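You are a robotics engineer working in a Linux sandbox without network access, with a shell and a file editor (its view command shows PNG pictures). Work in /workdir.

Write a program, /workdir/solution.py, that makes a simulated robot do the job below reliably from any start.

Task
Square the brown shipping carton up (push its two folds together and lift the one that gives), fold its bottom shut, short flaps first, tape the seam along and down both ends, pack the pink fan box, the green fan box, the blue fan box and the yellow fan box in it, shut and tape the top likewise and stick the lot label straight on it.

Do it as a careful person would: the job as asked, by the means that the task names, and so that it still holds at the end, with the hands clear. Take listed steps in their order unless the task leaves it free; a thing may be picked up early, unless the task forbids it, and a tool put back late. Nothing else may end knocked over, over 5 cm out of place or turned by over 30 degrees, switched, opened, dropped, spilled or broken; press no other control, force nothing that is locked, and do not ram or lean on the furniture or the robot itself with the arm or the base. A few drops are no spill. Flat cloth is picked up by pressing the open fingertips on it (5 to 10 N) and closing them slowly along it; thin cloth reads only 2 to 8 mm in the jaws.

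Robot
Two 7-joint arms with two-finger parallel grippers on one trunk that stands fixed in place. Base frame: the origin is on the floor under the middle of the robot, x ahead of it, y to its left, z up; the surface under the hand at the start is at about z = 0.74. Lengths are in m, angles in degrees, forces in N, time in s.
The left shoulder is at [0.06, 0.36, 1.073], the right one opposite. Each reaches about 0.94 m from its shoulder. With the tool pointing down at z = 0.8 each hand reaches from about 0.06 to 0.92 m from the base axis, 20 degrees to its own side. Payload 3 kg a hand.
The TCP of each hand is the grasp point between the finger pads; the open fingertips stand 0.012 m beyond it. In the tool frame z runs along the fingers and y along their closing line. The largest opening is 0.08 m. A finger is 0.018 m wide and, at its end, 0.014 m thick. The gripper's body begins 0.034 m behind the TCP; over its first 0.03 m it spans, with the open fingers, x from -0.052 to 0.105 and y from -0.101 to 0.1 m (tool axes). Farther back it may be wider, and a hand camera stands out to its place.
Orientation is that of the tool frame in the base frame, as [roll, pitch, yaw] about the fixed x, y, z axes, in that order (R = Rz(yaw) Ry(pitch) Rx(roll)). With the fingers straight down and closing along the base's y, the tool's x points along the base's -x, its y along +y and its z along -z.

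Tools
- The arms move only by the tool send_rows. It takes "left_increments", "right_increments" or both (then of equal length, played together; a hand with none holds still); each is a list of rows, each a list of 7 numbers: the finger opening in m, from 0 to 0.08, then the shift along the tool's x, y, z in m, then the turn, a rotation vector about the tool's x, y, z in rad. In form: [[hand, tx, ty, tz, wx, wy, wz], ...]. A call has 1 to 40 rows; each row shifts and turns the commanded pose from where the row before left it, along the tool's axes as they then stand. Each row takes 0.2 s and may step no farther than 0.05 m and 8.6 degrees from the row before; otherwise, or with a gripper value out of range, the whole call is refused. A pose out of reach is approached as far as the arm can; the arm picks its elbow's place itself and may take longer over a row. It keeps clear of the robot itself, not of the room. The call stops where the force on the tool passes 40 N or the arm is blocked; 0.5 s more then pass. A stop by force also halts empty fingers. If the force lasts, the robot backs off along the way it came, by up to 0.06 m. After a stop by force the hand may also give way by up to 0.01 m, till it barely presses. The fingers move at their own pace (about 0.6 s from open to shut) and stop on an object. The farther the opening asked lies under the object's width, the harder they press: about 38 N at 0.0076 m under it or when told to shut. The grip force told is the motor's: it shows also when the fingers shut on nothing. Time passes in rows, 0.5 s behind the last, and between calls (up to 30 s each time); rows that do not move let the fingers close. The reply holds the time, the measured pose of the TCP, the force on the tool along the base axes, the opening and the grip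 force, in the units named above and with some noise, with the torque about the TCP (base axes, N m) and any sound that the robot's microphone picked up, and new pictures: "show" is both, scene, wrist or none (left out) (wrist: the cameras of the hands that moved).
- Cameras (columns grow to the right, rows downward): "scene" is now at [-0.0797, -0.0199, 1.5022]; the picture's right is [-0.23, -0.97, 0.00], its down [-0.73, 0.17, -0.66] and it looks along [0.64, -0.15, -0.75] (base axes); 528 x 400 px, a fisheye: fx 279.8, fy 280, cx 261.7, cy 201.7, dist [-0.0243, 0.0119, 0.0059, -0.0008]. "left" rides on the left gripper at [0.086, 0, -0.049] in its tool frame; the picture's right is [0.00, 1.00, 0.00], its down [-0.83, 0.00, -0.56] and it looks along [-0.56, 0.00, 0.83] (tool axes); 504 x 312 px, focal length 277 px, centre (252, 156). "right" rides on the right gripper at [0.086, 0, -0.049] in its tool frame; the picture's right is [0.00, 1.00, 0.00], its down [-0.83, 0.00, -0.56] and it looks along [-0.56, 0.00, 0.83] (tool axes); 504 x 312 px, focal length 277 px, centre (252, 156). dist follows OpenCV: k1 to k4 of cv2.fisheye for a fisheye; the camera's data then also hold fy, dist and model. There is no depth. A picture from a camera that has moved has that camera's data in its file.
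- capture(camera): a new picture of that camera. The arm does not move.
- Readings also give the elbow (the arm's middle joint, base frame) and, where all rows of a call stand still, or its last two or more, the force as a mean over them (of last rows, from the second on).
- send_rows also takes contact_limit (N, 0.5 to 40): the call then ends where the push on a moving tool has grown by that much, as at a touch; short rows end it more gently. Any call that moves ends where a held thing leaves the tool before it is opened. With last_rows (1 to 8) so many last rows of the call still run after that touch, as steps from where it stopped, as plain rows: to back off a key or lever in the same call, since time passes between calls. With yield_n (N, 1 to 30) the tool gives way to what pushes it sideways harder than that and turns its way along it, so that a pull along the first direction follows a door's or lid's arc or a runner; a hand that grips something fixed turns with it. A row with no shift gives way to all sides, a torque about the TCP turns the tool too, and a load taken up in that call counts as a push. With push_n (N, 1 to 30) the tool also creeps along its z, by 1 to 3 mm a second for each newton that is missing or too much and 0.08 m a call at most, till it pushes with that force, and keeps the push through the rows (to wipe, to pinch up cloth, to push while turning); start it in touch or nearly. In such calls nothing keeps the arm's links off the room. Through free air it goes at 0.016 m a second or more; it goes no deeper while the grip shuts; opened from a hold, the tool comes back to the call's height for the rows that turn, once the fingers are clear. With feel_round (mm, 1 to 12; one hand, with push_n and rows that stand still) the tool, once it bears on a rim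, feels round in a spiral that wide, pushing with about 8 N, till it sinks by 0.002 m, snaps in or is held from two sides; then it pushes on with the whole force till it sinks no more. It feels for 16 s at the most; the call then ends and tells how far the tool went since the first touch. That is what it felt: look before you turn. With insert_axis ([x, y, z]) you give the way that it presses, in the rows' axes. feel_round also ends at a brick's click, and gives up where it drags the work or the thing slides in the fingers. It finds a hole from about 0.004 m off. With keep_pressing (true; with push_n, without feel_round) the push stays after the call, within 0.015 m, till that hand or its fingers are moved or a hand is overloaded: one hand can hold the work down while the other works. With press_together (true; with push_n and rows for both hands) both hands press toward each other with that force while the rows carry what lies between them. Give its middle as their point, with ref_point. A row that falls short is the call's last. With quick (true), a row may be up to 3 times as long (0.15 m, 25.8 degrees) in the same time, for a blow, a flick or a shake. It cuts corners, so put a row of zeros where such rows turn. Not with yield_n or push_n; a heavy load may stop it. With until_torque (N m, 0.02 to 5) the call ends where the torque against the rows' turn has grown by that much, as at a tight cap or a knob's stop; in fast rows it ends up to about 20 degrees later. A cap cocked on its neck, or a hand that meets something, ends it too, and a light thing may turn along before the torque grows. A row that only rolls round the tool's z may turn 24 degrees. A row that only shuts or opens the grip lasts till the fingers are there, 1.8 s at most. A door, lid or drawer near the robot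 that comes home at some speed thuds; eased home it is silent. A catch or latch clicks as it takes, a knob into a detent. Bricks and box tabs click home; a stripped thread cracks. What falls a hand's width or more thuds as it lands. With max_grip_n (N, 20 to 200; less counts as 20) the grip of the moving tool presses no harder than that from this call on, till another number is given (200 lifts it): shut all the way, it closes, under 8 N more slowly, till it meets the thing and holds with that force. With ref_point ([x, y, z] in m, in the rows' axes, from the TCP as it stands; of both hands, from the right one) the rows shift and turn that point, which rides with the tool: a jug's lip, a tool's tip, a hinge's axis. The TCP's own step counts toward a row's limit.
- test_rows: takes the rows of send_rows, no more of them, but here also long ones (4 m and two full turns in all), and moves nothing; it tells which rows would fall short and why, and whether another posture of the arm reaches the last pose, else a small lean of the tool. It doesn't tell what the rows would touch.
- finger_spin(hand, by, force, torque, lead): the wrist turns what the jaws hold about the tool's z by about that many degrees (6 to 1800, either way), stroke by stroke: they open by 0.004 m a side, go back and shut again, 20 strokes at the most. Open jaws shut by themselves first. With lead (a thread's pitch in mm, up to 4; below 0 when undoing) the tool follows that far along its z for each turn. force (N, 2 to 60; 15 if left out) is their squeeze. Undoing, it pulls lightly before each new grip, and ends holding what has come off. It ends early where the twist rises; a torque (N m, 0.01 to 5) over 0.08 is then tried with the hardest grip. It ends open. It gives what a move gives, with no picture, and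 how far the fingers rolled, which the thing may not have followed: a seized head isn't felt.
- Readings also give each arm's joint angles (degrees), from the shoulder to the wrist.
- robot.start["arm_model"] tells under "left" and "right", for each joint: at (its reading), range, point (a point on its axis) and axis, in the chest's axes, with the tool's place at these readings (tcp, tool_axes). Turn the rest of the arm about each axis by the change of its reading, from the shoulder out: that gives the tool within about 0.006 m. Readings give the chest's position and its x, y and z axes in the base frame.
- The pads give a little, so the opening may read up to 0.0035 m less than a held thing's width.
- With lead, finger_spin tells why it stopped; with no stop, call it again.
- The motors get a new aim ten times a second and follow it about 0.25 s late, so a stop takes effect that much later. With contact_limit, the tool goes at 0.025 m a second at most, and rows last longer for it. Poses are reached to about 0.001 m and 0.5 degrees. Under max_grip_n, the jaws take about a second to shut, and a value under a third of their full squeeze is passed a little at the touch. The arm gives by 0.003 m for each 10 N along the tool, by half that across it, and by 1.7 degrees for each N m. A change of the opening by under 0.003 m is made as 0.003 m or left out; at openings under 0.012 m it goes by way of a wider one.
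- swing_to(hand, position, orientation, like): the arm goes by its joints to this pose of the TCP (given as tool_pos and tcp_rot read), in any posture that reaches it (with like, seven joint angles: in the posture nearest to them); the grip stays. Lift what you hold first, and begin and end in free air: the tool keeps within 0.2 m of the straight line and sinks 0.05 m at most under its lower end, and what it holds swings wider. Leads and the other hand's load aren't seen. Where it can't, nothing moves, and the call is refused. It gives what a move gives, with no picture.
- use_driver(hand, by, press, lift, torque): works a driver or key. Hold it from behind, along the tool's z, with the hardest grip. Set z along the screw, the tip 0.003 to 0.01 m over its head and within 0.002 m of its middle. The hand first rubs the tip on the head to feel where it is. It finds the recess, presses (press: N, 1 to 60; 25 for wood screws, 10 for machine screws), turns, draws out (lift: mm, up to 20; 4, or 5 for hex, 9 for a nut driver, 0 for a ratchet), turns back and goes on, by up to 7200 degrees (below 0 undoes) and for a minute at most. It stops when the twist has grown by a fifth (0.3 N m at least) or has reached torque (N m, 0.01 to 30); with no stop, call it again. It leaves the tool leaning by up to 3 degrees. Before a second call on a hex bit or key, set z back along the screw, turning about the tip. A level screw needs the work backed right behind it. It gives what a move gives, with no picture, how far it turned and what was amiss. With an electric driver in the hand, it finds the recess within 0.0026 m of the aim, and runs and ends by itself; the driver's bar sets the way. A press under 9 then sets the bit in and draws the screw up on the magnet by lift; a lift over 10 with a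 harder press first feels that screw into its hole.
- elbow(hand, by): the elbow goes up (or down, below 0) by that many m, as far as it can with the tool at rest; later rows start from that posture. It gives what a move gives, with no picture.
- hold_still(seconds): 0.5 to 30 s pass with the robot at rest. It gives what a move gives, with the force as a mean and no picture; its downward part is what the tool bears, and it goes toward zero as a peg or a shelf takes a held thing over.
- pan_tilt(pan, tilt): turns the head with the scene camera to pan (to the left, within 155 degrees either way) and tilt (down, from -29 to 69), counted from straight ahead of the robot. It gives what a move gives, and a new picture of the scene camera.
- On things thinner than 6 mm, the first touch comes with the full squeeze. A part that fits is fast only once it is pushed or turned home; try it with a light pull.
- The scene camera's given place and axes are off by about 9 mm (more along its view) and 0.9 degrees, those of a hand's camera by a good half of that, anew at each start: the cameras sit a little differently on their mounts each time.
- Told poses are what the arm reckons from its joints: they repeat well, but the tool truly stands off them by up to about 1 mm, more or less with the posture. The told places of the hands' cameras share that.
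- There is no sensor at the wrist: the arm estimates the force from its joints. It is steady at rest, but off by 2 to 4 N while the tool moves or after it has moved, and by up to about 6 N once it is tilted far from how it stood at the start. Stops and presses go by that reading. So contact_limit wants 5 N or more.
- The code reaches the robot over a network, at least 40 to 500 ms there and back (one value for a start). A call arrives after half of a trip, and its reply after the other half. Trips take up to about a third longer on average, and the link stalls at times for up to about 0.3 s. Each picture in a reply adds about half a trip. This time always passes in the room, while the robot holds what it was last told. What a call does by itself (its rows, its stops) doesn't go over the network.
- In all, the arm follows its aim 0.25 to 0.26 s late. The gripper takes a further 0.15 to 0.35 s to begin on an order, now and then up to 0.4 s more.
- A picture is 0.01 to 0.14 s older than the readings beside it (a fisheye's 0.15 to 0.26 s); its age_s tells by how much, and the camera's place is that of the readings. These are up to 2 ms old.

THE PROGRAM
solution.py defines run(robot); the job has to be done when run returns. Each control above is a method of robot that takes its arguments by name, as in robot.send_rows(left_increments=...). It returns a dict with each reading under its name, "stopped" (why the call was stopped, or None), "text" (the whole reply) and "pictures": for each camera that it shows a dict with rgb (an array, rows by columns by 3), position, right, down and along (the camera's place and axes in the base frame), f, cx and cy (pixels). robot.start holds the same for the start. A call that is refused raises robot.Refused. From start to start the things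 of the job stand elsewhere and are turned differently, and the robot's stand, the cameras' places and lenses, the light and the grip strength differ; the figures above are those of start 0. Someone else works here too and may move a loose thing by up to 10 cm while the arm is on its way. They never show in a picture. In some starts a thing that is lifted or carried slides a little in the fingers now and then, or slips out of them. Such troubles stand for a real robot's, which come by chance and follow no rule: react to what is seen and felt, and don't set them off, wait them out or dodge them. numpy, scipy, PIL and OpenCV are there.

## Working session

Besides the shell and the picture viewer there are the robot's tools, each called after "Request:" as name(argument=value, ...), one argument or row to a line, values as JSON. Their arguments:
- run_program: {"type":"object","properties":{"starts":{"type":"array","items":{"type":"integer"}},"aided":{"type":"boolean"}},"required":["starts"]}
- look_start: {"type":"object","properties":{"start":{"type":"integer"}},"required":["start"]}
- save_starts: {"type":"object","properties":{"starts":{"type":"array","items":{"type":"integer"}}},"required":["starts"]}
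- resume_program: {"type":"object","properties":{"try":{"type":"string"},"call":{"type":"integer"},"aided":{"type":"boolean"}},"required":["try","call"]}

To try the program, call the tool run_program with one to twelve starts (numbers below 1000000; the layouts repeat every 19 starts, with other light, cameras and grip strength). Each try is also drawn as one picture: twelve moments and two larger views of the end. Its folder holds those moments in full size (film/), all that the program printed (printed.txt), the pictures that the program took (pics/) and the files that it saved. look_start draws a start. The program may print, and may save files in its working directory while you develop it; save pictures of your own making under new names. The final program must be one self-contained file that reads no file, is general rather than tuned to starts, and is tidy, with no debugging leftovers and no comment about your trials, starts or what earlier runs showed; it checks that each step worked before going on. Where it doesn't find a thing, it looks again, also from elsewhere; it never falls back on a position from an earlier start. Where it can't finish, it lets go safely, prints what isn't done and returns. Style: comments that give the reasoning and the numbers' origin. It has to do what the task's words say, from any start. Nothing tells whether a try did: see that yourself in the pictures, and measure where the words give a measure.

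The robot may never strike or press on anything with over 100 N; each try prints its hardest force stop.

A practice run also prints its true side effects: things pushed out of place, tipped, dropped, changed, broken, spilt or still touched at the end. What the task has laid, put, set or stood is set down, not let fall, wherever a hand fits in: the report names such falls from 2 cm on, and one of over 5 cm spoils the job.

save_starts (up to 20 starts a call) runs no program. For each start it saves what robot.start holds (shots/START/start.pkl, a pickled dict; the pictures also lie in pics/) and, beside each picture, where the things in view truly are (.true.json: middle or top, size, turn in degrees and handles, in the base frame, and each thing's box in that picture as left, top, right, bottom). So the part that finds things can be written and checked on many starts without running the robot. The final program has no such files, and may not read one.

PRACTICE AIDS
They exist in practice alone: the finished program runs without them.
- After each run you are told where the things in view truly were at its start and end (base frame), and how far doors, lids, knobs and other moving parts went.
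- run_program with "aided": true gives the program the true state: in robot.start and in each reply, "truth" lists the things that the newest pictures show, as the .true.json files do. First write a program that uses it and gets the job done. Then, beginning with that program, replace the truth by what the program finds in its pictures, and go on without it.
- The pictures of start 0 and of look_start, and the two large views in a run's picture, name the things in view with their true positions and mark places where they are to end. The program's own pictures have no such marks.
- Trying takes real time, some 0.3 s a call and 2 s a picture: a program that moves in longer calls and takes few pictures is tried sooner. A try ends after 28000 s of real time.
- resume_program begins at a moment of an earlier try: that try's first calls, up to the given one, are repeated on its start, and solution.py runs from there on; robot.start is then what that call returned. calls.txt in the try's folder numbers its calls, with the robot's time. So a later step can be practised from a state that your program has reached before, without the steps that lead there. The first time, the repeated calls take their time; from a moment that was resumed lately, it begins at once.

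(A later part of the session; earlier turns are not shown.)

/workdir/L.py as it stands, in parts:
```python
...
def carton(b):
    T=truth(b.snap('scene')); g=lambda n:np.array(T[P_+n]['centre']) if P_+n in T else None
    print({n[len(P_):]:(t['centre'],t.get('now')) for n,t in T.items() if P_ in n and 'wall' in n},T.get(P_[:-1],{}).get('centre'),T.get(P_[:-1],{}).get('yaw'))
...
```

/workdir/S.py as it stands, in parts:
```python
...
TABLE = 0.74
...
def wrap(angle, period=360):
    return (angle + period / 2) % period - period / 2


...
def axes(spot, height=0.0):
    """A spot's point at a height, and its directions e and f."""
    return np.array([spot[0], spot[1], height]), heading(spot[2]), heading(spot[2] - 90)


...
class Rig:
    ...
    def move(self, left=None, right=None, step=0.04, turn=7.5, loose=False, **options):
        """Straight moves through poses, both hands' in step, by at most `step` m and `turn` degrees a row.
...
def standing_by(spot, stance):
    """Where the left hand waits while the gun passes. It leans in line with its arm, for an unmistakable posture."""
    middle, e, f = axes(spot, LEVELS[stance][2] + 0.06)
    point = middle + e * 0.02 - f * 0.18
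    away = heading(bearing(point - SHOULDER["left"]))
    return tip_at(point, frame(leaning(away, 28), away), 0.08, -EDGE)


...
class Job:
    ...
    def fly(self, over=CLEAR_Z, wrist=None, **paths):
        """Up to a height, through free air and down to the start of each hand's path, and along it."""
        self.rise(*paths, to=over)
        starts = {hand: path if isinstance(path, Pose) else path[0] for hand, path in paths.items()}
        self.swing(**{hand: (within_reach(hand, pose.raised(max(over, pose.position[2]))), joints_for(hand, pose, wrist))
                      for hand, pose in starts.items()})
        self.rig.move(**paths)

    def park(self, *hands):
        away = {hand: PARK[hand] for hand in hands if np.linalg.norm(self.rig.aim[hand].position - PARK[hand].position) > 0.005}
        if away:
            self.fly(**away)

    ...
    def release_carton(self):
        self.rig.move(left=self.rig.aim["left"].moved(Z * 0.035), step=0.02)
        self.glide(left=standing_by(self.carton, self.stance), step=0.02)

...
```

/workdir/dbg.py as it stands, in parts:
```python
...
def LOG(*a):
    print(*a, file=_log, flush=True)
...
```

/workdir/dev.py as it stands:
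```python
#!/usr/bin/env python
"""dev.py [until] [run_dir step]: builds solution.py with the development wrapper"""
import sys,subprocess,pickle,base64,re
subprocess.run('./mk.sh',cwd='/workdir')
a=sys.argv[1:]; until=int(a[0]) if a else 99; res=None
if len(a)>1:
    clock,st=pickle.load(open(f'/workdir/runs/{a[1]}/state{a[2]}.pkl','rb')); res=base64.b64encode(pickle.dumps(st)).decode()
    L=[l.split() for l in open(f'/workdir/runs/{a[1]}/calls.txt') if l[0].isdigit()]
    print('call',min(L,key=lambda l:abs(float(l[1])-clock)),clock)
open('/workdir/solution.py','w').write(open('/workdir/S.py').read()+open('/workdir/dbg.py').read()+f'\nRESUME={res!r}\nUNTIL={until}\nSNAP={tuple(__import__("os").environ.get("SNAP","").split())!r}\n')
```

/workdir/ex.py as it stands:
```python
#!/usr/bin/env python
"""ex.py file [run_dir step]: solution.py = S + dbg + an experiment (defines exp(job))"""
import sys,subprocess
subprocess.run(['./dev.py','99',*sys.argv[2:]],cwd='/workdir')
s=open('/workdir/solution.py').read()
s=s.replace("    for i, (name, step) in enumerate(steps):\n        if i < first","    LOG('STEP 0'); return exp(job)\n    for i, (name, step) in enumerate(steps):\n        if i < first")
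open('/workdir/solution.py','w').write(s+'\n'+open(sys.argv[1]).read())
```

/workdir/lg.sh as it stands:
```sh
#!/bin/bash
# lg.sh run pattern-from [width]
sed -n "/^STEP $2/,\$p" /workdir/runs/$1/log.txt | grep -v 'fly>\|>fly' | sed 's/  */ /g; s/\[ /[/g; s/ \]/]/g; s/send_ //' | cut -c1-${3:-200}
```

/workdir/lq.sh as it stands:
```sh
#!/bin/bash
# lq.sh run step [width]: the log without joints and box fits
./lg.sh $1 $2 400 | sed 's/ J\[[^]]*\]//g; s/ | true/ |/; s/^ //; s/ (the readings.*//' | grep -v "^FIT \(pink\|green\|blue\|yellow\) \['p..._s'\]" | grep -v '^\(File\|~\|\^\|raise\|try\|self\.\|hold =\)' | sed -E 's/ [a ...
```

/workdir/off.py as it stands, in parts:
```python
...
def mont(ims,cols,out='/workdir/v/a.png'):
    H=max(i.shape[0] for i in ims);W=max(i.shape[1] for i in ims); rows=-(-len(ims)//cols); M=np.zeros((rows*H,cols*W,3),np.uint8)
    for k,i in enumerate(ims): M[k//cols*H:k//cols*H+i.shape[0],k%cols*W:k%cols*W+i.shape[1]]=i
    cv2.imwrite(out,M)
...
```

Request:
resume_program(
  try="085_start19",
  call=137,
  aided=true,
)

```text
start 19: the program crashed; ended at 393 s after 38 calls; force stops 0; side effects: pk carton back bottom is still touched; pk carton front bottom is still touched; picture: runs/091_start19/film.png
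truly, at the start (base frame, m): brown shipping carton middle [0.519, -0.296, 0.742], turned -88.0 degrees; pink fan box middle [0.613, -0.118, 0.759], turned -167.0 degrees; brown shipping carton inside top [0.474, -0.298, 0.828], turned -88.0 degrees; green fan box middle [0.51, -0.023, 0.759], turned 9.0 degrees; blue fan box middle [0.646, 0.09, 0.759], turned 178.0 degrees; yellow fan box middle [0.855, 0.087, 0.759], turned -49.0 degrees; lot label middle [0.762, -0.162, 0.815], turned -75.0 degrees; brown shipping carton back wall middle [0.526, -0.466, 0.752], turned to 178.0 degrees (shut 90.0, open 0.0); brown shipping carton back top flap middle [0.62, -0.462, 0.752], turned to 0.0 degrees (shut 90.0, open 0.0); brown shipping carton front top flap middle [0.612, -0.292, 0.742], turned to 0.0 degrees (shut 90.0, open 0.0); brown shipping carton left top flap middle [0.607, -0.257, 0.749], turned to 0.0 degrees (shut 90.0, open 0.0); brown shipping carton left wall middle [0.517, -0.261, 0.749], turned to 2.0 degrees (shut 90.0, open 0.0); brown shipping carton back bottom flap middle [0.432, -0.47, 0.752], turned to 0.0 degrees (shut 90.0, open 0.0); brown shipping carton front bottom flap middle [0.425, -0.3, 0.742], turned to 0.0 degrees (shut 90.0, open 0.0); brown shipping carton left bottom flap middle [0.427, -0.265, 0.749], turned to 0.0 degrees (shut 90.0, open 0.0); label feeder middle [0.787, -0.156, 0.777], turned -75.0 degrees
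truly, at the end (base frame, m): brown shipping carton middle [0.44, -0.165, 0.875], turned -111.0 degrees; pink fan box middle [0.599, 0.199, 0.759], turned -180.0 degrees; brown shipping carton inside top [0.521, -0.196, 0.921], turned -111.0 degrees; green fan box middle [0.479, 0.052, 0.759], turned 90.0 degrees; blue fan box middle [0.65, 0.105, 0.759], turned -177.0 degrees; yellow fan box middle [0.855, 0.087, 0.759], turned -49.0 degrees; lot label middle [0.762, -0.162, 0.815], turned -75.0 degrees; brown shipping carton right bottom flap middle [0.493, -0.271, 0.921], turned to 92.2 degrees (shut 90.0, open 0.0); brown shipping carton back bottom flap middle [0.561, -0.214, 0.93], turned to 85.8 degrees (shut 90.0, open 0.0); brown shipping carton front bottom flap middle [0.48, -0.181, 0.928], turned to 87.9 degrees (shut 90.0, open 0.0); brown shipping carton back wall middle [0.602, -0.23, 0.876], turned to 91.0 degrees (shut 90.0, open 0.0); brown shipping carton left bottom flap middle [0.548, -0.124, 0.921], turned to 92.2 degrees (shut 90.0, open 0.0); brown shipping carton front top flap middle [0.448, -0.168, 0.782], turned to 9.5 degrees (shut 90.0, open 0.0); brown shipping carton left wall middle [0.565, -0.084, 0.876], turned to 89.0 degrees (shut 90.0, open 0.0); label feeder middle [0.787, -0.156, 0.777], turned -75.0 degrees; red tape gun middle [0.639, 0.067, 0.809], turned -108.0 degrees
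truly, parts that move: brown shipping carton back wall turns from 90 (shut) to 0 (open) degrees: 178 at the start, 90.9 to 178 on the way, 91 at the end; brown shipping carton back top flap turns from 90 (shut) to 0 (open) degrees: 0 at the start, 0 to 0 on the way, 0 at the end; brown shipping carton front top flap turns from 90 (shut) to 0 (open) degrees: 0 at the start, 0 to 10.2 on the way, 9.5 at the end; brown shipping carton left top flap turns from 90 (shut) to 0 (open) degrees: 0 at the start, 0 to 0 on the way, 0 at the end; brown shipping carton left wall turns from 90 (shut) to 0 (open) degrees: 2 at the start, 2 to 89.1 on the way, 89 at the end; brown shipping carton back bottom flap turns from 90 (shut) to 0 (open) degrees: 0 at the start, 0 to 90.4 on the way, 85.8 at the end; brown shipping carton front bottom flap turns from 90 (shut) to 0 (open) degrees: 0 at the start, 0 to 90.4 on the way, 87.9 at the end; brown shipping carton left bottom flap turns from 90 (shut) to 0 (open) degrees: 0 at the start, 0 to 92.3 on the way, 92.2 at the end
Traceback (most recent call last):
  File "solution.py", line 2162, in run
    LOG('STEP 0'); return exp(job)
                          ~~~^^^^^
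  File "solution.py", line 2204, in exp
    rig.move(right=base.moved(e*0.0032*(6-a)),step=0.008)
    ~~~~~~~~^^^^^^^^^^^^^^^^^^^^^^^^^^^^^^^^^^^^^^^^^^^^^
  File "solution.py", line 535, in move
    raise next((kinds[words] for words in kinds if words in stop), Trouble)(f"a move ended early ({stop})")
<run_path>.Dropped: a move ended early (stopped in row 5 (right hand): the held thing left the tool; the commanded pose is now the measured one)
```

```bash
cd /workdir; ./lq.sh 091_start19 0 170 | tail -24; python - <<'E'
import cv2,glob
from off import mont
mont([cv2.imread(f)[60:300,130:400].repeat(2,0).repeat(2,1) for f in sorted(glob.glob('/workdir/runs/091_start19/s0*.png'))],2)
E
```

```text
347.1 exp:2189 R [0.8 -0.722 1.063] F[0 1 -3] o0.022 
352.2 measure_hold:1836 R [0.303 -0.534 1.204] F[-1 1 -4] o0.022 
356.9 measure_hold:1839 L [0.398 -0.167 1.346] F[0 0 -1] o0.080 R [0.36 -0.386 1.275] F[1 1 -5] o0.022 
359.9 measure_hold:1841 L [0.603 -0.022 1.146] F[-1 -1 -1] o0.080 R [0.303 -0.535 1.205] F[-1 1 -3] o0.022 
FIT gun ['p004_l'] [88.0362 -0.1303 0.0025] m0.49 n60 | [0.352, -0.301, 1.177] 96.0 93 TRUEHOLD 88.4 -0.1295 0.0011
370.7 exp:2192 R [0.62 -0.083 1.196] F[0 0 -3] o0.022 
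378.4 hold_carton:1877 L [0.509 -0.271 0.944] F[0 1 18] o0.079 
380.8 exp:2194 R [0.599 -0.041 1.15] F[0 0 -2] o0.022 
ROLLER free along 0.1650 h -0.0521 across 0.0004 lean 6.2 side -0 [0.44, -0.165, 0.875] -111.0 90
TRY 0.046 14 3
385.0 exp:2197 R [0.576 -0.104 1.153] F[2 4 -4] o0.022 
TRY 0.046 14 6
385.8 exp:2197 R [0.577 -0.104 1.153] F[2 4 -5] o0.022 
TRY 0.046 14 9
386.6 exp:2197 R [0.577 -0.103 1.155] F[2 4 -4] o0.023 
ROLLER along 0.1300 h -0.0471 across 0.0036 lean 12.6 side -0 [0.44, -0.165, 0.875] -111.0 90
TAP 0.046 14 0 7
388.0 exp:2204 R [0.582 -0.087 1.154] F[-1 1 -3] o0.022 
388.8 exp:2205 R [0.575 -0.107 1.153] F[1 3 -3] o0.022 
TAP 0.046 14 -3 9
390.2 exp:2204 R [0.585 -0.077 1.153] F[-2 0 -3] o0.022 
391.2 exp:2205 R [0.573 -0.113 1.154] F[3 3 -2] o0.023 
TAP 0.046 14 -3 12
393.4 exp:2204 R [0.585 -0.077 1.154] F[0 1 1] o0.000 thud STOP stopped in row 5 (right hand): the held thing left the tool; the commanded pose is now the measured one
```

View /workdir/v/a.png

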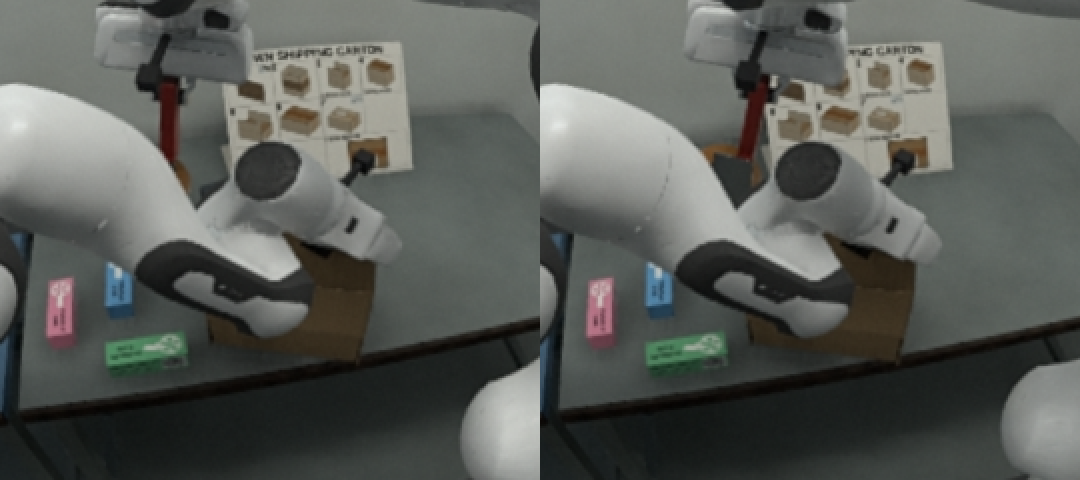

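```bash
cd /workdir; cat >> dbg.py <<'E'
def TRUE_CARTON(job, tag=''):
    rig = job.rig; c = rig.robot.capture(camera='scene'); t = {x['name']: x for x in c.get('truth') or []}
    cv2.imwrite(f"s{rig.readings['clock']:06.1f}.png", c['pictures']['scene']['rgb'][:, :, ::-1])
    T = t.get('brown shipping carton')
    if not T: return LOG('   not seen')
    m, e, f = axes(job.carton); d = np.array(T['centre']) - m; off = d @ f
    LOG(f"     CARTON {tag} along {d @ e:.4f} across {off - np.sign(off) * 0.0868:.4f} z {d[2]} yaw {wrap(T['yaw'] - job.carton[2], 180):.1f} tilt {T['tilt']}",
        *[f"{''.join(w[0] for w in n[22:].split())}={x['now']:.1f}" for n, x in sorted(t.items()) if 'now' in x and n.split()[-1] == 'flap' and n.split()[3] in ('front', 'back')])
E
cat > x11.py <<'E'
def exp(job):
    rig=job.rig; job.park('right'); TRUE_CARTON(job,'start')
    for along in (-0.075,0.06):
        holder = partial(holding, job.carton, job.stance, along=along)
        job.fly(left=standing_by(job.carton, job.stance))
        job.fly(left=holder(0.075, yaw=50), over=TABLE, wrist=-175)
        for h,yaw in ((0.04,50),(0.02,50),(0.01,50),(0.002,50),(-0.004,50),(-0.008,50),(-0.011,55),(-0.014,60)):
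            rig.move(left=holder(h,yaw=yaw),step=0.005,turn=3); TRUE_CARTON(job,(h,yaw))
        job.release_carton(); TRUE_CARTON(job,'released')
E
./ex.py x11.py 085_start19 5
```

```text
call ['137', '319.7', 's', 'send_rows'] 319.7
```

Request:
resume_program(
  try="085_start19",
  call=137,
  aided=true,
)

```text
start 19: the program ran to its end; ended at 368 s after 50 calls; force stops 0; side effects: none; picture: runs/092_start19/film.png
truly, at the start (base frame, m): brown shipping carton middle [0.519, -0.296, 0.742], turned -88.0 degrees; pink fan box middle [0.613, -0.118, 0.759], turned -167.0 degrees; brown shipping carton inside top [0.474, -0.298, 0.828], turned -88.0 degrees; green fan box middle [0.51, -0.023, 0.759], turned 9.0 degrees; blue fan box middle [0.646, 0.09, 0.759], turned 178.0 degrees; yellow fan box middle [0.855, 0.087, 0.759], turned -49.0 degrees; lot label middle [0.762, -0.162, 0.815], turned -75.0 degrees; brown shipping carton back wall middle [0.526, -0.466, 0.752], turned to 178.0 degrees (shut 90.0, open 0.0); brown shipping carton back top flap middle [0.62, -0.462, 0.752], turned to 0.0 degrees (shut 90.0, open 0.0); brown shipping carton front top flap middle [0.612, -0.292, 0.742], turned to 0.0 degrees (shut 90.0, open 0.0); brown shipping carton left top flap middle [0.607, -0.257, 0.749], turned to 0.0 degrees (shut 90.0, open 0.0); brown shipping carton left wall middle [0.517, -0.261, 0.749], turned to 2.0 degrees (shut 90.0, open 0.0); brown shipping carton back bottom flap middle [0.432, -0.47, 0.752], turned to 0.0 degrees (shut 90.0, open 0.0); brown shipping carton front bottom flap middle [0.425, -0.3, 0.742], turned to 0.0 degrees (shut 90.0, open 0.0); brown shipping carton left bottom flap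 middle [0.427, -0.265, 0.749], turned to 0.0 degrees (shut 90.0, open 0.0); label feeder middle [0.787, -0.156, 0.777], turned -75.0 degrees
truly, at the end (base frame, m): brown shipping carton middle [0.485, -0.126, 0.876], turned -122.0 degrees; brown shipping carton inside top [0.559, -0.172, 0.921], turned -122.0 degrees; green fan box middle [0.479, 0.052, 0.759], turned 90.0 degrees; yellow fan box middle [0.855, 0.087, 0.759], turned -49.0 degrees; lot label middle [0.762, -0.162, 0.815], turned -75.0 degrees; brown shipping carton front bottom flap middle [0.514, -0.144, 0.953], turned to 53.2 degrees (shut 90.0, open 0.0); brown shipping carton right bottom flap middle [0.516, -0.242, 0.922], turned to 91.5 degrees (shut 90.0, open 0.0); brown shipping carton right wall middle [0.492, -0.278, 0.876], turned to 87.7 degrees (shut 90.0, open 0.0); brown shipping carton left bottom flap middle [0.598, -0.107, 0.922], turned to 92.3 degrees (shut 90.0, open 0.0); brown shipping carton back bottom flap middle [0.6, -0.206, 0.954], turned to 51.8 degrees (shut 90.0, open 0.0); brown shipping carton front top flap middle [0.487, -0.127, 0.783], turned to 2.4 degrees (shut 90.0, open 0.0); brown shipping carton left wall middle [0.622, -0.072, 0.876], turned to 87.7 degrees (shut 90.0, open 0.0); brown shipping carton right top flap middle [0.492, -0.278, 0.787], turned to -0.0 degrees (shut 90.0, open 0.0); brown shipping carton back wall middle [0.628, -0.224, 0.876], turned to 92.3 degrees (shut 90.0, open 0.0); brown shipping carton left top flap middle [0.622, -0.072, 0.787], turned to 0.0 degrees (shut 90.0, open 0.0); brown shipping carton back top flap middle [0.628, -0.223, 0.783], turned to 1.2 degrees (shut 90.0, open 0.0)
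truly, parts that move: brown shipping carton back wall turns from 90 (shut) to 0 (open) degrees: 178 at the start, 90.9 to 178 on the way, 92.3 at the end; brown shipping carton back top flap turns from 90 (shut) to 0 (open) degrees: 0 at the start, -1.1 to 2.2 on the way, 1.2 at the end; brown shipping carton front top flap turns from 90 (shut) to 0 (open) degrees: 0 at the start, 0 to 8.5 on the way, 2.4 at the end; brown shipping carton left top flap turns from 90 (shut) to 0 (open) degrees: 0 at the start, 0 to 0 on the way, 0 at the end; brown shipping carton left wall turns from 90 (shut) to 0 (open) degrees: 2 at the start, 2 to 89.1 on the way, 87.7 at the end; brown shipping carton back bottom flap turns from 90 (shut) to 0 (open) degrees: 0 at the start, 0 to 90.4 on the way, 51.8 at the end; brown shipping carton front bottom flap turns from 90 (shut) to 0 (open) degrees: 0 at the start, 0 to 90.4 on the way, 53.2 at the end; brown shipping carton left bottom flap turns from 90 (shut) to 0 (open) degrees: 0 at the start, 0 to 92.5 on the way, 92.3 at the end
```

```bash
cd /workdir; ./lq.sh 092_start19 0 170 | sed 's/exp:[0-9]* //' | paste - - | cut -c1-230
```

```text
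STEP 0	CARTON start along -0.0021 across -0.0002 z 0.876 yaw -0.4 tilt 90 bbf=47.7 fbf=46.3 ftf=0.8
330.9 L [0.509 -0.268 0.985] F[0 0 3] o0.080 	CARTON (0.04, 50) along -0.0025 across -0.0097 z 0.876 yaw -0.4 tilt 90 bbf=52.2 btf=1.3 fbf=60.3
332.5 L [0.51 -0.268 0.967] F[0 1 6] o0.080 	CARTON (0.02, 50) along -0.0025 across -0.0097 z 0.876 yaw -0.4 tilt 90 bbf=66.2 btf=1.2 fbf=72.2
333.7 L [0.51 -0.268 0.958] F[1 1 8] o0.080 	CARTON (0.01, 50) along -0.0019 across -0.0110 z 0.876 yaw -0.4 tilt 90 bbf=74.0 fbf=79.1
334.9 L [0.51 -0.268 0.951] F[2 1 9] o0.079 	CARTON (0.002, 50) along -0.0022 across -0.0119 z 0.876 yaw -0.4 tilt 90 bbf=81.4 fbf=84.5 ftf=7.8
336.2 L [0.51 -0.268 0.946] F[1 1 10] o0.079 	CARTON (-0.004, 50) along -0.0022 across -0.0119 z 0.876 yaw -0.4 tilt 90 bbf=88.3 fbf=89.0 ftf=7.7
337.2 L [0.511 -0.268 0.944] F[1 1 13] o0.079 	CARTON (-0.008, 50) along -0.0022 across -0.0119 z 0.876 yaw -0.4 tilt 90 bbf=90.4 fbf=90.4 ftf=7.5
338.4 L [0.51 -0.269 0.944] F[2 0 16] o0.080 	CARTON (-0.011, 55) along -0.0022 across -0.0119 z 0.876 yaw -0.4 tilt 90 bbf=90.4 fbf=90.4 ftf=8.0
339.7 L [0.509 -0.27 0.944] F[3 -1 19] o0.080 	CARTON (-0.014, 60) along -0.0026 across -0.0128 z 0.876 yaw -0.4 tilt 90 bbf=90.4 btf=-1.1 fbf=90.4 ftf=8.5
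340.9 release_carton:1880 L [0.509 -0.268 0.966] F[0 -1 0] o0.080 	343.9 glide:1377 L [0.376 -0.117 1.003] F[0 -1 -2] o0.080 
CARTON released along 0.0267 across -0.0826 z 0.864 yaw -2.4 tilt 66 bbf=52.3 btf=1.2 fbf=49.4 ftf=2.8	345.3 glide:1377 L [0.375 -0.118 1.1] F[0 0 -2] o0.080 
355.6 L [0.556 -0.142 0.984] F[-1 0 0] o0.080 	CARTON (0.04, 50) along 0.0501 across 0.0165 z 0.876 yaw -11.4 tilt 90 bbf=51.8 fbf=52.2 ftf=1.0
357.3 L [0.556 -0.142 0.964] F[2 1 3] o0.080 	CARTON (0.02, 50) along 0.0503 across 0.0143 z 0.876 yaw -11.4 tilt 90 bbf=51.8 fbf=68.0 ftf=2.3
358.4 L [0.557 -0.142 0.955] F[2 1 3] o0.079 	CARTON (0.01, 50) along 0.0500 across 0.0133 z 0.876 yaw -11.4 tilt 90 bbf=51.8 fbf=77.6 ftf=2.7
359.7 L [0.557 -0.142 0.947] F[1 1 4] o0.079 	CARTON (0.002, 50) along 0.0506 across 0.0120 z 0.876 yaw -11.4 tilt 90 bbf=51.8 fbf=86.8 ftf=3.8
360.9 L [0.557 -0.142 0.944] F[2 1 8] o0.079 	CARTON (-0.004, 50) along 0.0506 across 0.0120 z 0.876 yaw -11.4 tilt 90 bbf=51.8 fbf=90.3 ftf=3.6
361.9 L [0.557 -0.142 0.943] F[3 2 15] o0.079 	CARTON (-0.008, 50) along 0.0506 across 0.0120 z 0.876 yaw -11.4 tilt 90 bbf=51.8 fbf=90.3 ftf=3.8
363.1 L [0.557 -0.141 0.943] F[2 5 19] o0.079 	CARTON (-0.011, 55) along 0.0503 across 0.0143 z 0.876 yaw -11.4 tilt 90 bbf=51.8 fbf=90.3 ftf=2.5
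364.4 L [0.557 -0.142 0.944] F[2 6 25] o0.080 	CARTON (-0.014, 60) along 0.0503 across 0.0143 z 0.876 yaw -11.4 tilt 90 bbf=51.8 btf=1.5 fbf=90.4 ftf=2.7
365.6 release_carton:1880 L [0.556 -0.142 0.964] F[-2 -1 -2] o0.079 	368.2 glide:1377 L [0.376 -0.118 1.003] F[1 0 -1] o0.080 
CARTON released along 0.0500 across 0.0133 z 0.876 yaw -11.4 tilt 90 bbf=51.8 fbf=53.2 ftf=2.4	
```

```bash
cd /workdir; wc -l src/*.py; grep -n "^    def \|^def \|^class " src/g_job.py
```

```text
   197 src/a_base.py
   220 src/b_vision.py
   154 src/c_rig.py
   193 src/d_things.py
   278 src/e_poses.py
   265 src/f_plan.py
   786 src/g_job.py
  2093 total
12:def apart(spot, other):
17:def aligned(spot, like):
22:def within_reach(hand, pose):
29:def joints_for(hand, pose, wrist=None):
37:def both(make, *keys):
42:def found(thing, share=0.5):
47:class Job:
48:    def __init__(self, robot):
60:    def swing(self, **goals):
67:    def glide(self, step=0.04, **poses):
74:    def rise(self, *hands, to=CLEAR_Z):
79:    def fly(self, over=CLEAR_Z, wrist=None, **paths):
87:    def park(self, *hands):
92:    def let_go(self):
110:    def outlooks(self):
120:    def locate(self, what, finder, pictures=()):
131:    def locate_box(self, colour, pictures=()):
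134:    def refit(self, thing, *cameras, steps=(0.02, 0.02, 10), variants=((),)):
143:    def survey(self):
161:    def carton_shape(self):
166:    def measure(self):
186:    def confirm(self):
195:    def fixed_blocks(self):
199:    def blocks_around(self, colour):
204:    def pick_box(self, colour, choose):
228:    def carry_box(self, pose):
241:    def set_box_down(self, spot, grip):
251:    def return_box(self, spot, grip):
257:    def slide_box(self, colour):
263:    def move_box(self, colour, taken):
280:    def locate_boxes(self):
285:    def clear_away(self, *uses):
296:    def drag(self, goal, top, offset=(0, 0)):
309:    def make_room(self):
330:    def square_up(self):
343:    def raise_fold(self, bend):
368:    def turn(self, turn):
405:    def fold_short_flaps(self):
423:    def long_flap_path(self, side, *keys):
426:    def fly_over_long_flaps(self, angles):
432:    def release_long_flaps(self):
443:    def fold_long_flaps(self):
450:    def fold_short_top_flaps(self):
478:    def fold_long_top_flaps(self):
490:    def sight_gun(self):
505:    def pick_gun(self):
526:    def measure_hold(self):
541:    def return_gun(self):
554:    def withdraw_gun(self):
563:    def hold_carton(self, along):
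572:    def release_carton(self):
576:    def start_strip(self, spot, held_at):
588:    def tape_from_left(self):
598:    def tape_from_right(self):
608:    def tape(self):
629:    def packed(self):
637:    def pack(self, colour):
656:    def lay_in(self, colour, grip, side, along, pushed_to):
687:    def sight_label(self):
694:    def peel_label(self):
722:    def lay_label(self):
738:    def stick_label(self):
754:    def attempt(self, step):
767:    def steps(self):
778:def run(robot):
```

```bash
cd /workdir; cat x10.py; echo ------; cat x11.py; echo -----; cat dbg.py
```

```text
def exp(job):
    rig=job.rig; job.pick_gun()
    rig.move(right=rig.aim["right"].moved(Z * 0.06), step=0.015)
    job.measure_hold(); job.fly(left=standing_by(job.carton, job.stance))
    spot=job.carton; held=(spot,job.stance,job.hold); gun=partial(rolling,*held); e=axes(spot)[1]
    rig.move(right=gun_approach(*held), step=0.03)
    job.hold_carton(-0.075)
    rig.move(right=gun(0.17,-0.05,-83),step=0.008); TRUE_ROLLER(job,spot,'free')
    for depth,al in ((0.046,14),(0.028,21),(0.012,26)):
        for push in (3,6,9):
            LOG('TRY',depth,al,push); rig.move(right=on_end(*held,depth,al,push),step=0.004)
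            if 'rip' in rig.readings['heard']: break
        TRUE_ROLLER(job,spot)
        if 'rip' in rig.readings['heard']: continue
        base=on_end(*held,depth,al,6)
        for a,b in ((0,7),(-3,9),(-3,12)):
            LOG('TAP',depth,al,a,b)
            rig.move(right=base.moved(e*0.0032*(6-a)),step=0.008)
            rig.move(right=base.moved(e*0.0032*(6-b)),step=0.05)
            if 'rip' in rig.readings['heard']: break
        TRUE_ROLLER(job,spot)
    for a in (0,30,60,90):
        rig.move(right=gun(HALF_LENGTH - 0.008 * sind(a) + ROLLER_RADIUS * cosd(a), ON_SEAM * sind(a) - 0.006 * cosd(a), STEEP, a, 3 + a / 32),step=0.004)
        TRUE_ROLLER(job,spot,a)
    for al in (0.1,0.085):
        rig.move(right=gun(al, ON_SEAM, STEEP, 90, 5.8),step=0.004); TRUE_ROLLER(job,spot,al)
    job.release_carton(); TRUE_ROLLER(job,spot,'released')
    for along,pitch in np.linspace((0.085, STEEP), (-0.114, -55), 6)[1:]: rig.move(right=gun(along, ON_SEAM, pitch, 90, 5.8), step=0.008); TRUE_ROLLER(job,spot,along)
    rig.move(right=gun(-0.17, 0.08, -55), step=0.008); job.flaps=SHUT
    job.measure_hold(); job.return_gun(); job.measure()
------
def exp(job):
    rig=job.rig; job.park('right'); TRUE_CARTON(job,'start')
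    for along in (-0.075,0.06):
        holder = partial(holding, job.carton, job.stance, along=along)
        job.fly(left=standing_by(job.carton, job.stance))
        job.fly(left=holder(0.075, yaw=50), over=TABLE, wrist=-175)
        for h,yaw in ((0.04,50),(0.02,50),(0.01,50),(0.002,50),(-0.004,50),(-0.008,50),(-0.011,55),(-0.014,60)):
            rig.move(left=holder(h,yaw=yaw),step=0.005,turn=3); TRUE_CARTON(job,(h,yaw))
        job.release_carton(); TRUE_CARTON(job,'released')
-----


# ---- development only
import sys, pickle, os, base64, traceback, time
np.set_printoptions(precision=4, suppress=True, linewidth=200)
_log = None
def LOG(*a):
    print(*a, file=_log, flush=True)
_n = [0]
def _wrap(cls, name):
    def deco(f):
        orig = getattr(cls, name); setattr(cls, name, lambda self, *a, **k: f(orig, self, *a, **k))
    return deco
def _truth(rig):
    t = rig.readings.get('truth') or []
    return {x['name']: x for x in (t['things'] if isinstance(t, dict) else t)}
_T = {}; _P = [0]
@_wrap(Rig, 'picture')
def _(orig, self, name):
    p = orig(self, name); R = self.readings
    tag = f"p{_n[0]:03d}_{name}"; _n[0] += 1
    pickle.dump(dict(name=name, data=p.data, joints={h: self.joints(h) for h in HANDS}, opening={h: self.opening(h) for h in HANDS},
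                     pose={h: tuple(self.pose(h)) for h in HANDS}, truth=R.get('truth'), clock=R['clock'],
                     cams={n: (c.cast, c.error.copy()) for n, c in self.cameras.items()}), open(tag + '.pkl', 'wb'))
    _P[0] = self.pose('right'); p.tag = tag; _T.update(_truth(self))
    return p
@_wrap(Rig, 'call')
def _(orig, self, control, **k):
    try: r = orig(self, control, **k)
    except Refused as e:
        LOG('  REFUSED', control, e); raise
    if control != 'capture':
        fr = [f for f in traceback.extract_stack() if f.name not in ('_', '<lambda>', '<genexpr>', 'move', 'go', 'swing', 'call', 'grip', 'wait')][-2:]
        hs = [h for h in HANDS if h + '_increments' in k or k.get('hand') == h or control == 'hold_still']
        LOG(f"  {r['clock']:.1f} {control[:5]} {fr[0].name}>{fr[1].name}:{fr[1].lineno}", *[f"{h[0].upper()} {np.round(r[h + '_tool_pos'], 3)} F{np.round(r[h + '_contact_force']).astype(int)} o{r[h + '_opening']:.3f} J{np.round(r[h + '_joint angles']).astype(int)}" for h in hs],
            str(r.get('heard', ''))[:60], ('G%.0f' % r[hs[0] + '_finger_force']) if hs and 'max_grip_n' in k else '', 'STOP ' + r['stopped'] if r['stopped'] else '', *[f'SHORT {key} {r[key]}' for key in r if 'out of reach' in key])
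        if control == 'swing_to':
            h = k['hand']; d = np.linalg.norm(r[h + '_elbow'] - arm_spheres(h, k['like'])[ELBOW, :3]); u = unlike(self.joints(h), np.array(k['like']))
            if d > 0.04 or u > 30: LOG('     ODD elbow', round(d, 2), 'unlike', round(u), 'like', np.round(k['like']).astype(int))
        if SNAP and any(w in fr[0].name + fr[1].name for w in SNAP):
            keep = dict(self.readings); c = self.robot.capture(camera='scene'); t = {x['name']: x for x in c.get('truth') or []}; self.readings = keep
            cv2.imwrite(f"s{r['clock']:06.1f}.png", c['pictures']['scene']['rgb'][:, :, ::-1]); T = t.get('brown shipping carton', {})
            LOG('     SNAP', T.get('centre'), T.get('yaw'), *[f"{''.join(w[0] for w in n[22:].split())}={x['now']:.0f}" for n, x in sorted(t.items()) if 'now' in x and n.split()[-1] == 'flap' and n.split()[3] in ('front', 'back') and x['now'] > 10 and abs(x['now'] - 90) > 0.7])
    return r
SNAP = ()
_fit = fit
def fit(things, pictures, *a, **k):
    _fit(things, pictures, *a, **k)
    for t in things:
        name = {'card': 'brown shipping carton', 'gun': 'red tape gun', 'white': 'lot label'}.get(t.colour, t.colour + ' fan box'); T = _T.get(name, {})
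        extra = ' '.join(f"{''.join(w[0] for w in n[22:].split())}={x['now']}" for n, x in sorted(_T.items()) if 'now' in x and t.colour == 'card')
        if t.colour == 'gun' and len(t.values) == 3 and t.spread[0] > 1 and T:
            P = _P[0]; c, h = (np.array(T['centre']) - P.position) @ P.R, (np.array(T['handles'][0]) - P.position) @ P.R
            a = math.degrees(math.atan2((c - h)[2], -(c - h)[0])); m = -(rot(Y, -a) @ down(0) @ c)
            extra = f'TRUEHOLD {a:.1f} {m[0]:.4f} {m[2]:.4f}'
        LOG('FIT', t.colour, [getattr(p, 'tag', '')[:6] for p in pictures][:3], t.values.round(4), f'm{t.match:.2f} n{t.evidence}', '| true', T.get('centre'), T.get('yaw'), T.get('tilt'), extra)
@_wrap(Job, 'let_go')
def _(orig, self):
    LOG('LETGO', traceback.format_exc().strip().splitlines()[-1][-200:], [f'{f.name}:{f.lineno}' for f in traceback.extract_tb(sys.exc_info()[2])][1:4]); orig(self)
def run(robot):
    global _log
    _log = open('log.txt', 'w')
    job = Job(robot); steps = job.steps(); first = 0
    if RESUME:
        first, state, cams, aims = pickle.loads(base64.b64decode(RESUME))
        job.__dict__.update(state); job.gun_home = job.gun if job.gun_home is None else job.gun_home; job.stance = job.stance and Stance(*job.stance)
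        for n, (cast, error) in cams.items(): job.rig.cameras[n].cast, job.rig.cameras[n].error = cast, error
        for h in HANDS: job.rig.aim[h] = job.rig.aim[h].opened(aims[h])
    for i, (name, step) in enumerate(steps):
        if i < first: continue
        pickle.dump((job.rig.readings['clock'], (i, {k: tuple(v) if isinstance(v, Stance) else v for k, v in job.__dict__.items() if k not in ("rig", "pictures", "put_back")}, {n: (c.cast, c.error) for n, c in job.rig.cameras.items()}, {h: job.rig.aim[h].opening for h in HANDS})), open(f'state{i}.pkl', 'wb'))
        if i >= UNTIL: break
        LOG('STEP', i, name, job.rig.readings['clock'], 'cpu', round(time.process_time()), 'carton', job.carton, 'work', job.work)
        try: job.attempt(step) if hasattr(job, 'attempt') else step()
        except Trouble as e:
            LOG('TROUBLE', e); print('TROUBLE in', i, name, ':', e)
            return
    print('all steps done', job.rig.readings['clock'])
def TRUE_ROLLER(job, spot, tag=''):
    rig = job.rig; keep = dict(rig.readings); c = rig.robot.capture(camera='scene'); t = {x['name']: x for x in c.get('truth') or []}
    cv2.imwrite(f"s{keep['clock']:06.1f}.png", c['pictures']['scene']['rgb'][:, :, ::-1])
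    if 'red tape gun' not in t: t.update({x['name']: x for x in rig.robot.capture(camera='right').get('truth') or []})
    if 'red tape gun' not in t: return LOG('   gun not seen')
    g = t['red tape gun']; m, e, f = axes(spot, LEVELS[job.stance][2]); C, H = np.array(g['centre']), np.array(g['handles'][0])
    d = C - H; a = math.degrees(math.atan2(d[2], d @ e)) - 10.66; u, v = e * cosd(a) + Z * sind(a), -e * sind(a) + Z * cosd(a)
    side = (d @ f) / 0.093; r = C + 0.1415 * u - 0.0505 * v + f * side * 0.1415 - m; T = t.get('brown shipping carton', {})
    LOG(f'     ROLLER {tag} along {r @ e:.4f} h {r[2]:.4f} across {r @ f:.4f} lean {a + 90:.1f} side {math.degrees(side):.0f}', T.get('centre'), T.get('yaw'), T.get('tilt'))
def TRUE_CARTON(job, tag=''):
    rig = job.rig; c = rig.robot.capture(camera='scene'); t = {x['name']: x for x in c.get('truth') or []}
    cv2.imwrite(f"s{rig.readings['clock']:06.1f}.png", c['pictures']['scene']['rgb'][:, :, ::-1])
    T = t.get('brown shipping carton')
    if not T: return LOG('   not seen')
    m, e, f = axes(job.carton); d = np.array(T['centre']) - m; off = d @ f
    LOG(f"     CARTON {tag} along {d @ e:.4f} across {off - np.sign(off) * 0.0868:.4f} z {d[2]} yaw {wrap(T['yaw'] - job.carton[2], 180):.1f} tilt {T['tilt']}",
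        *[f"{''.join(w[0] for w in n[22:].split())}={x['now']:.1f}" for n, x in sorted(t.items()) if 'now' in x and n.split()[-1] == 'flap' and n.split()[3] in ('front', 'back')])
```

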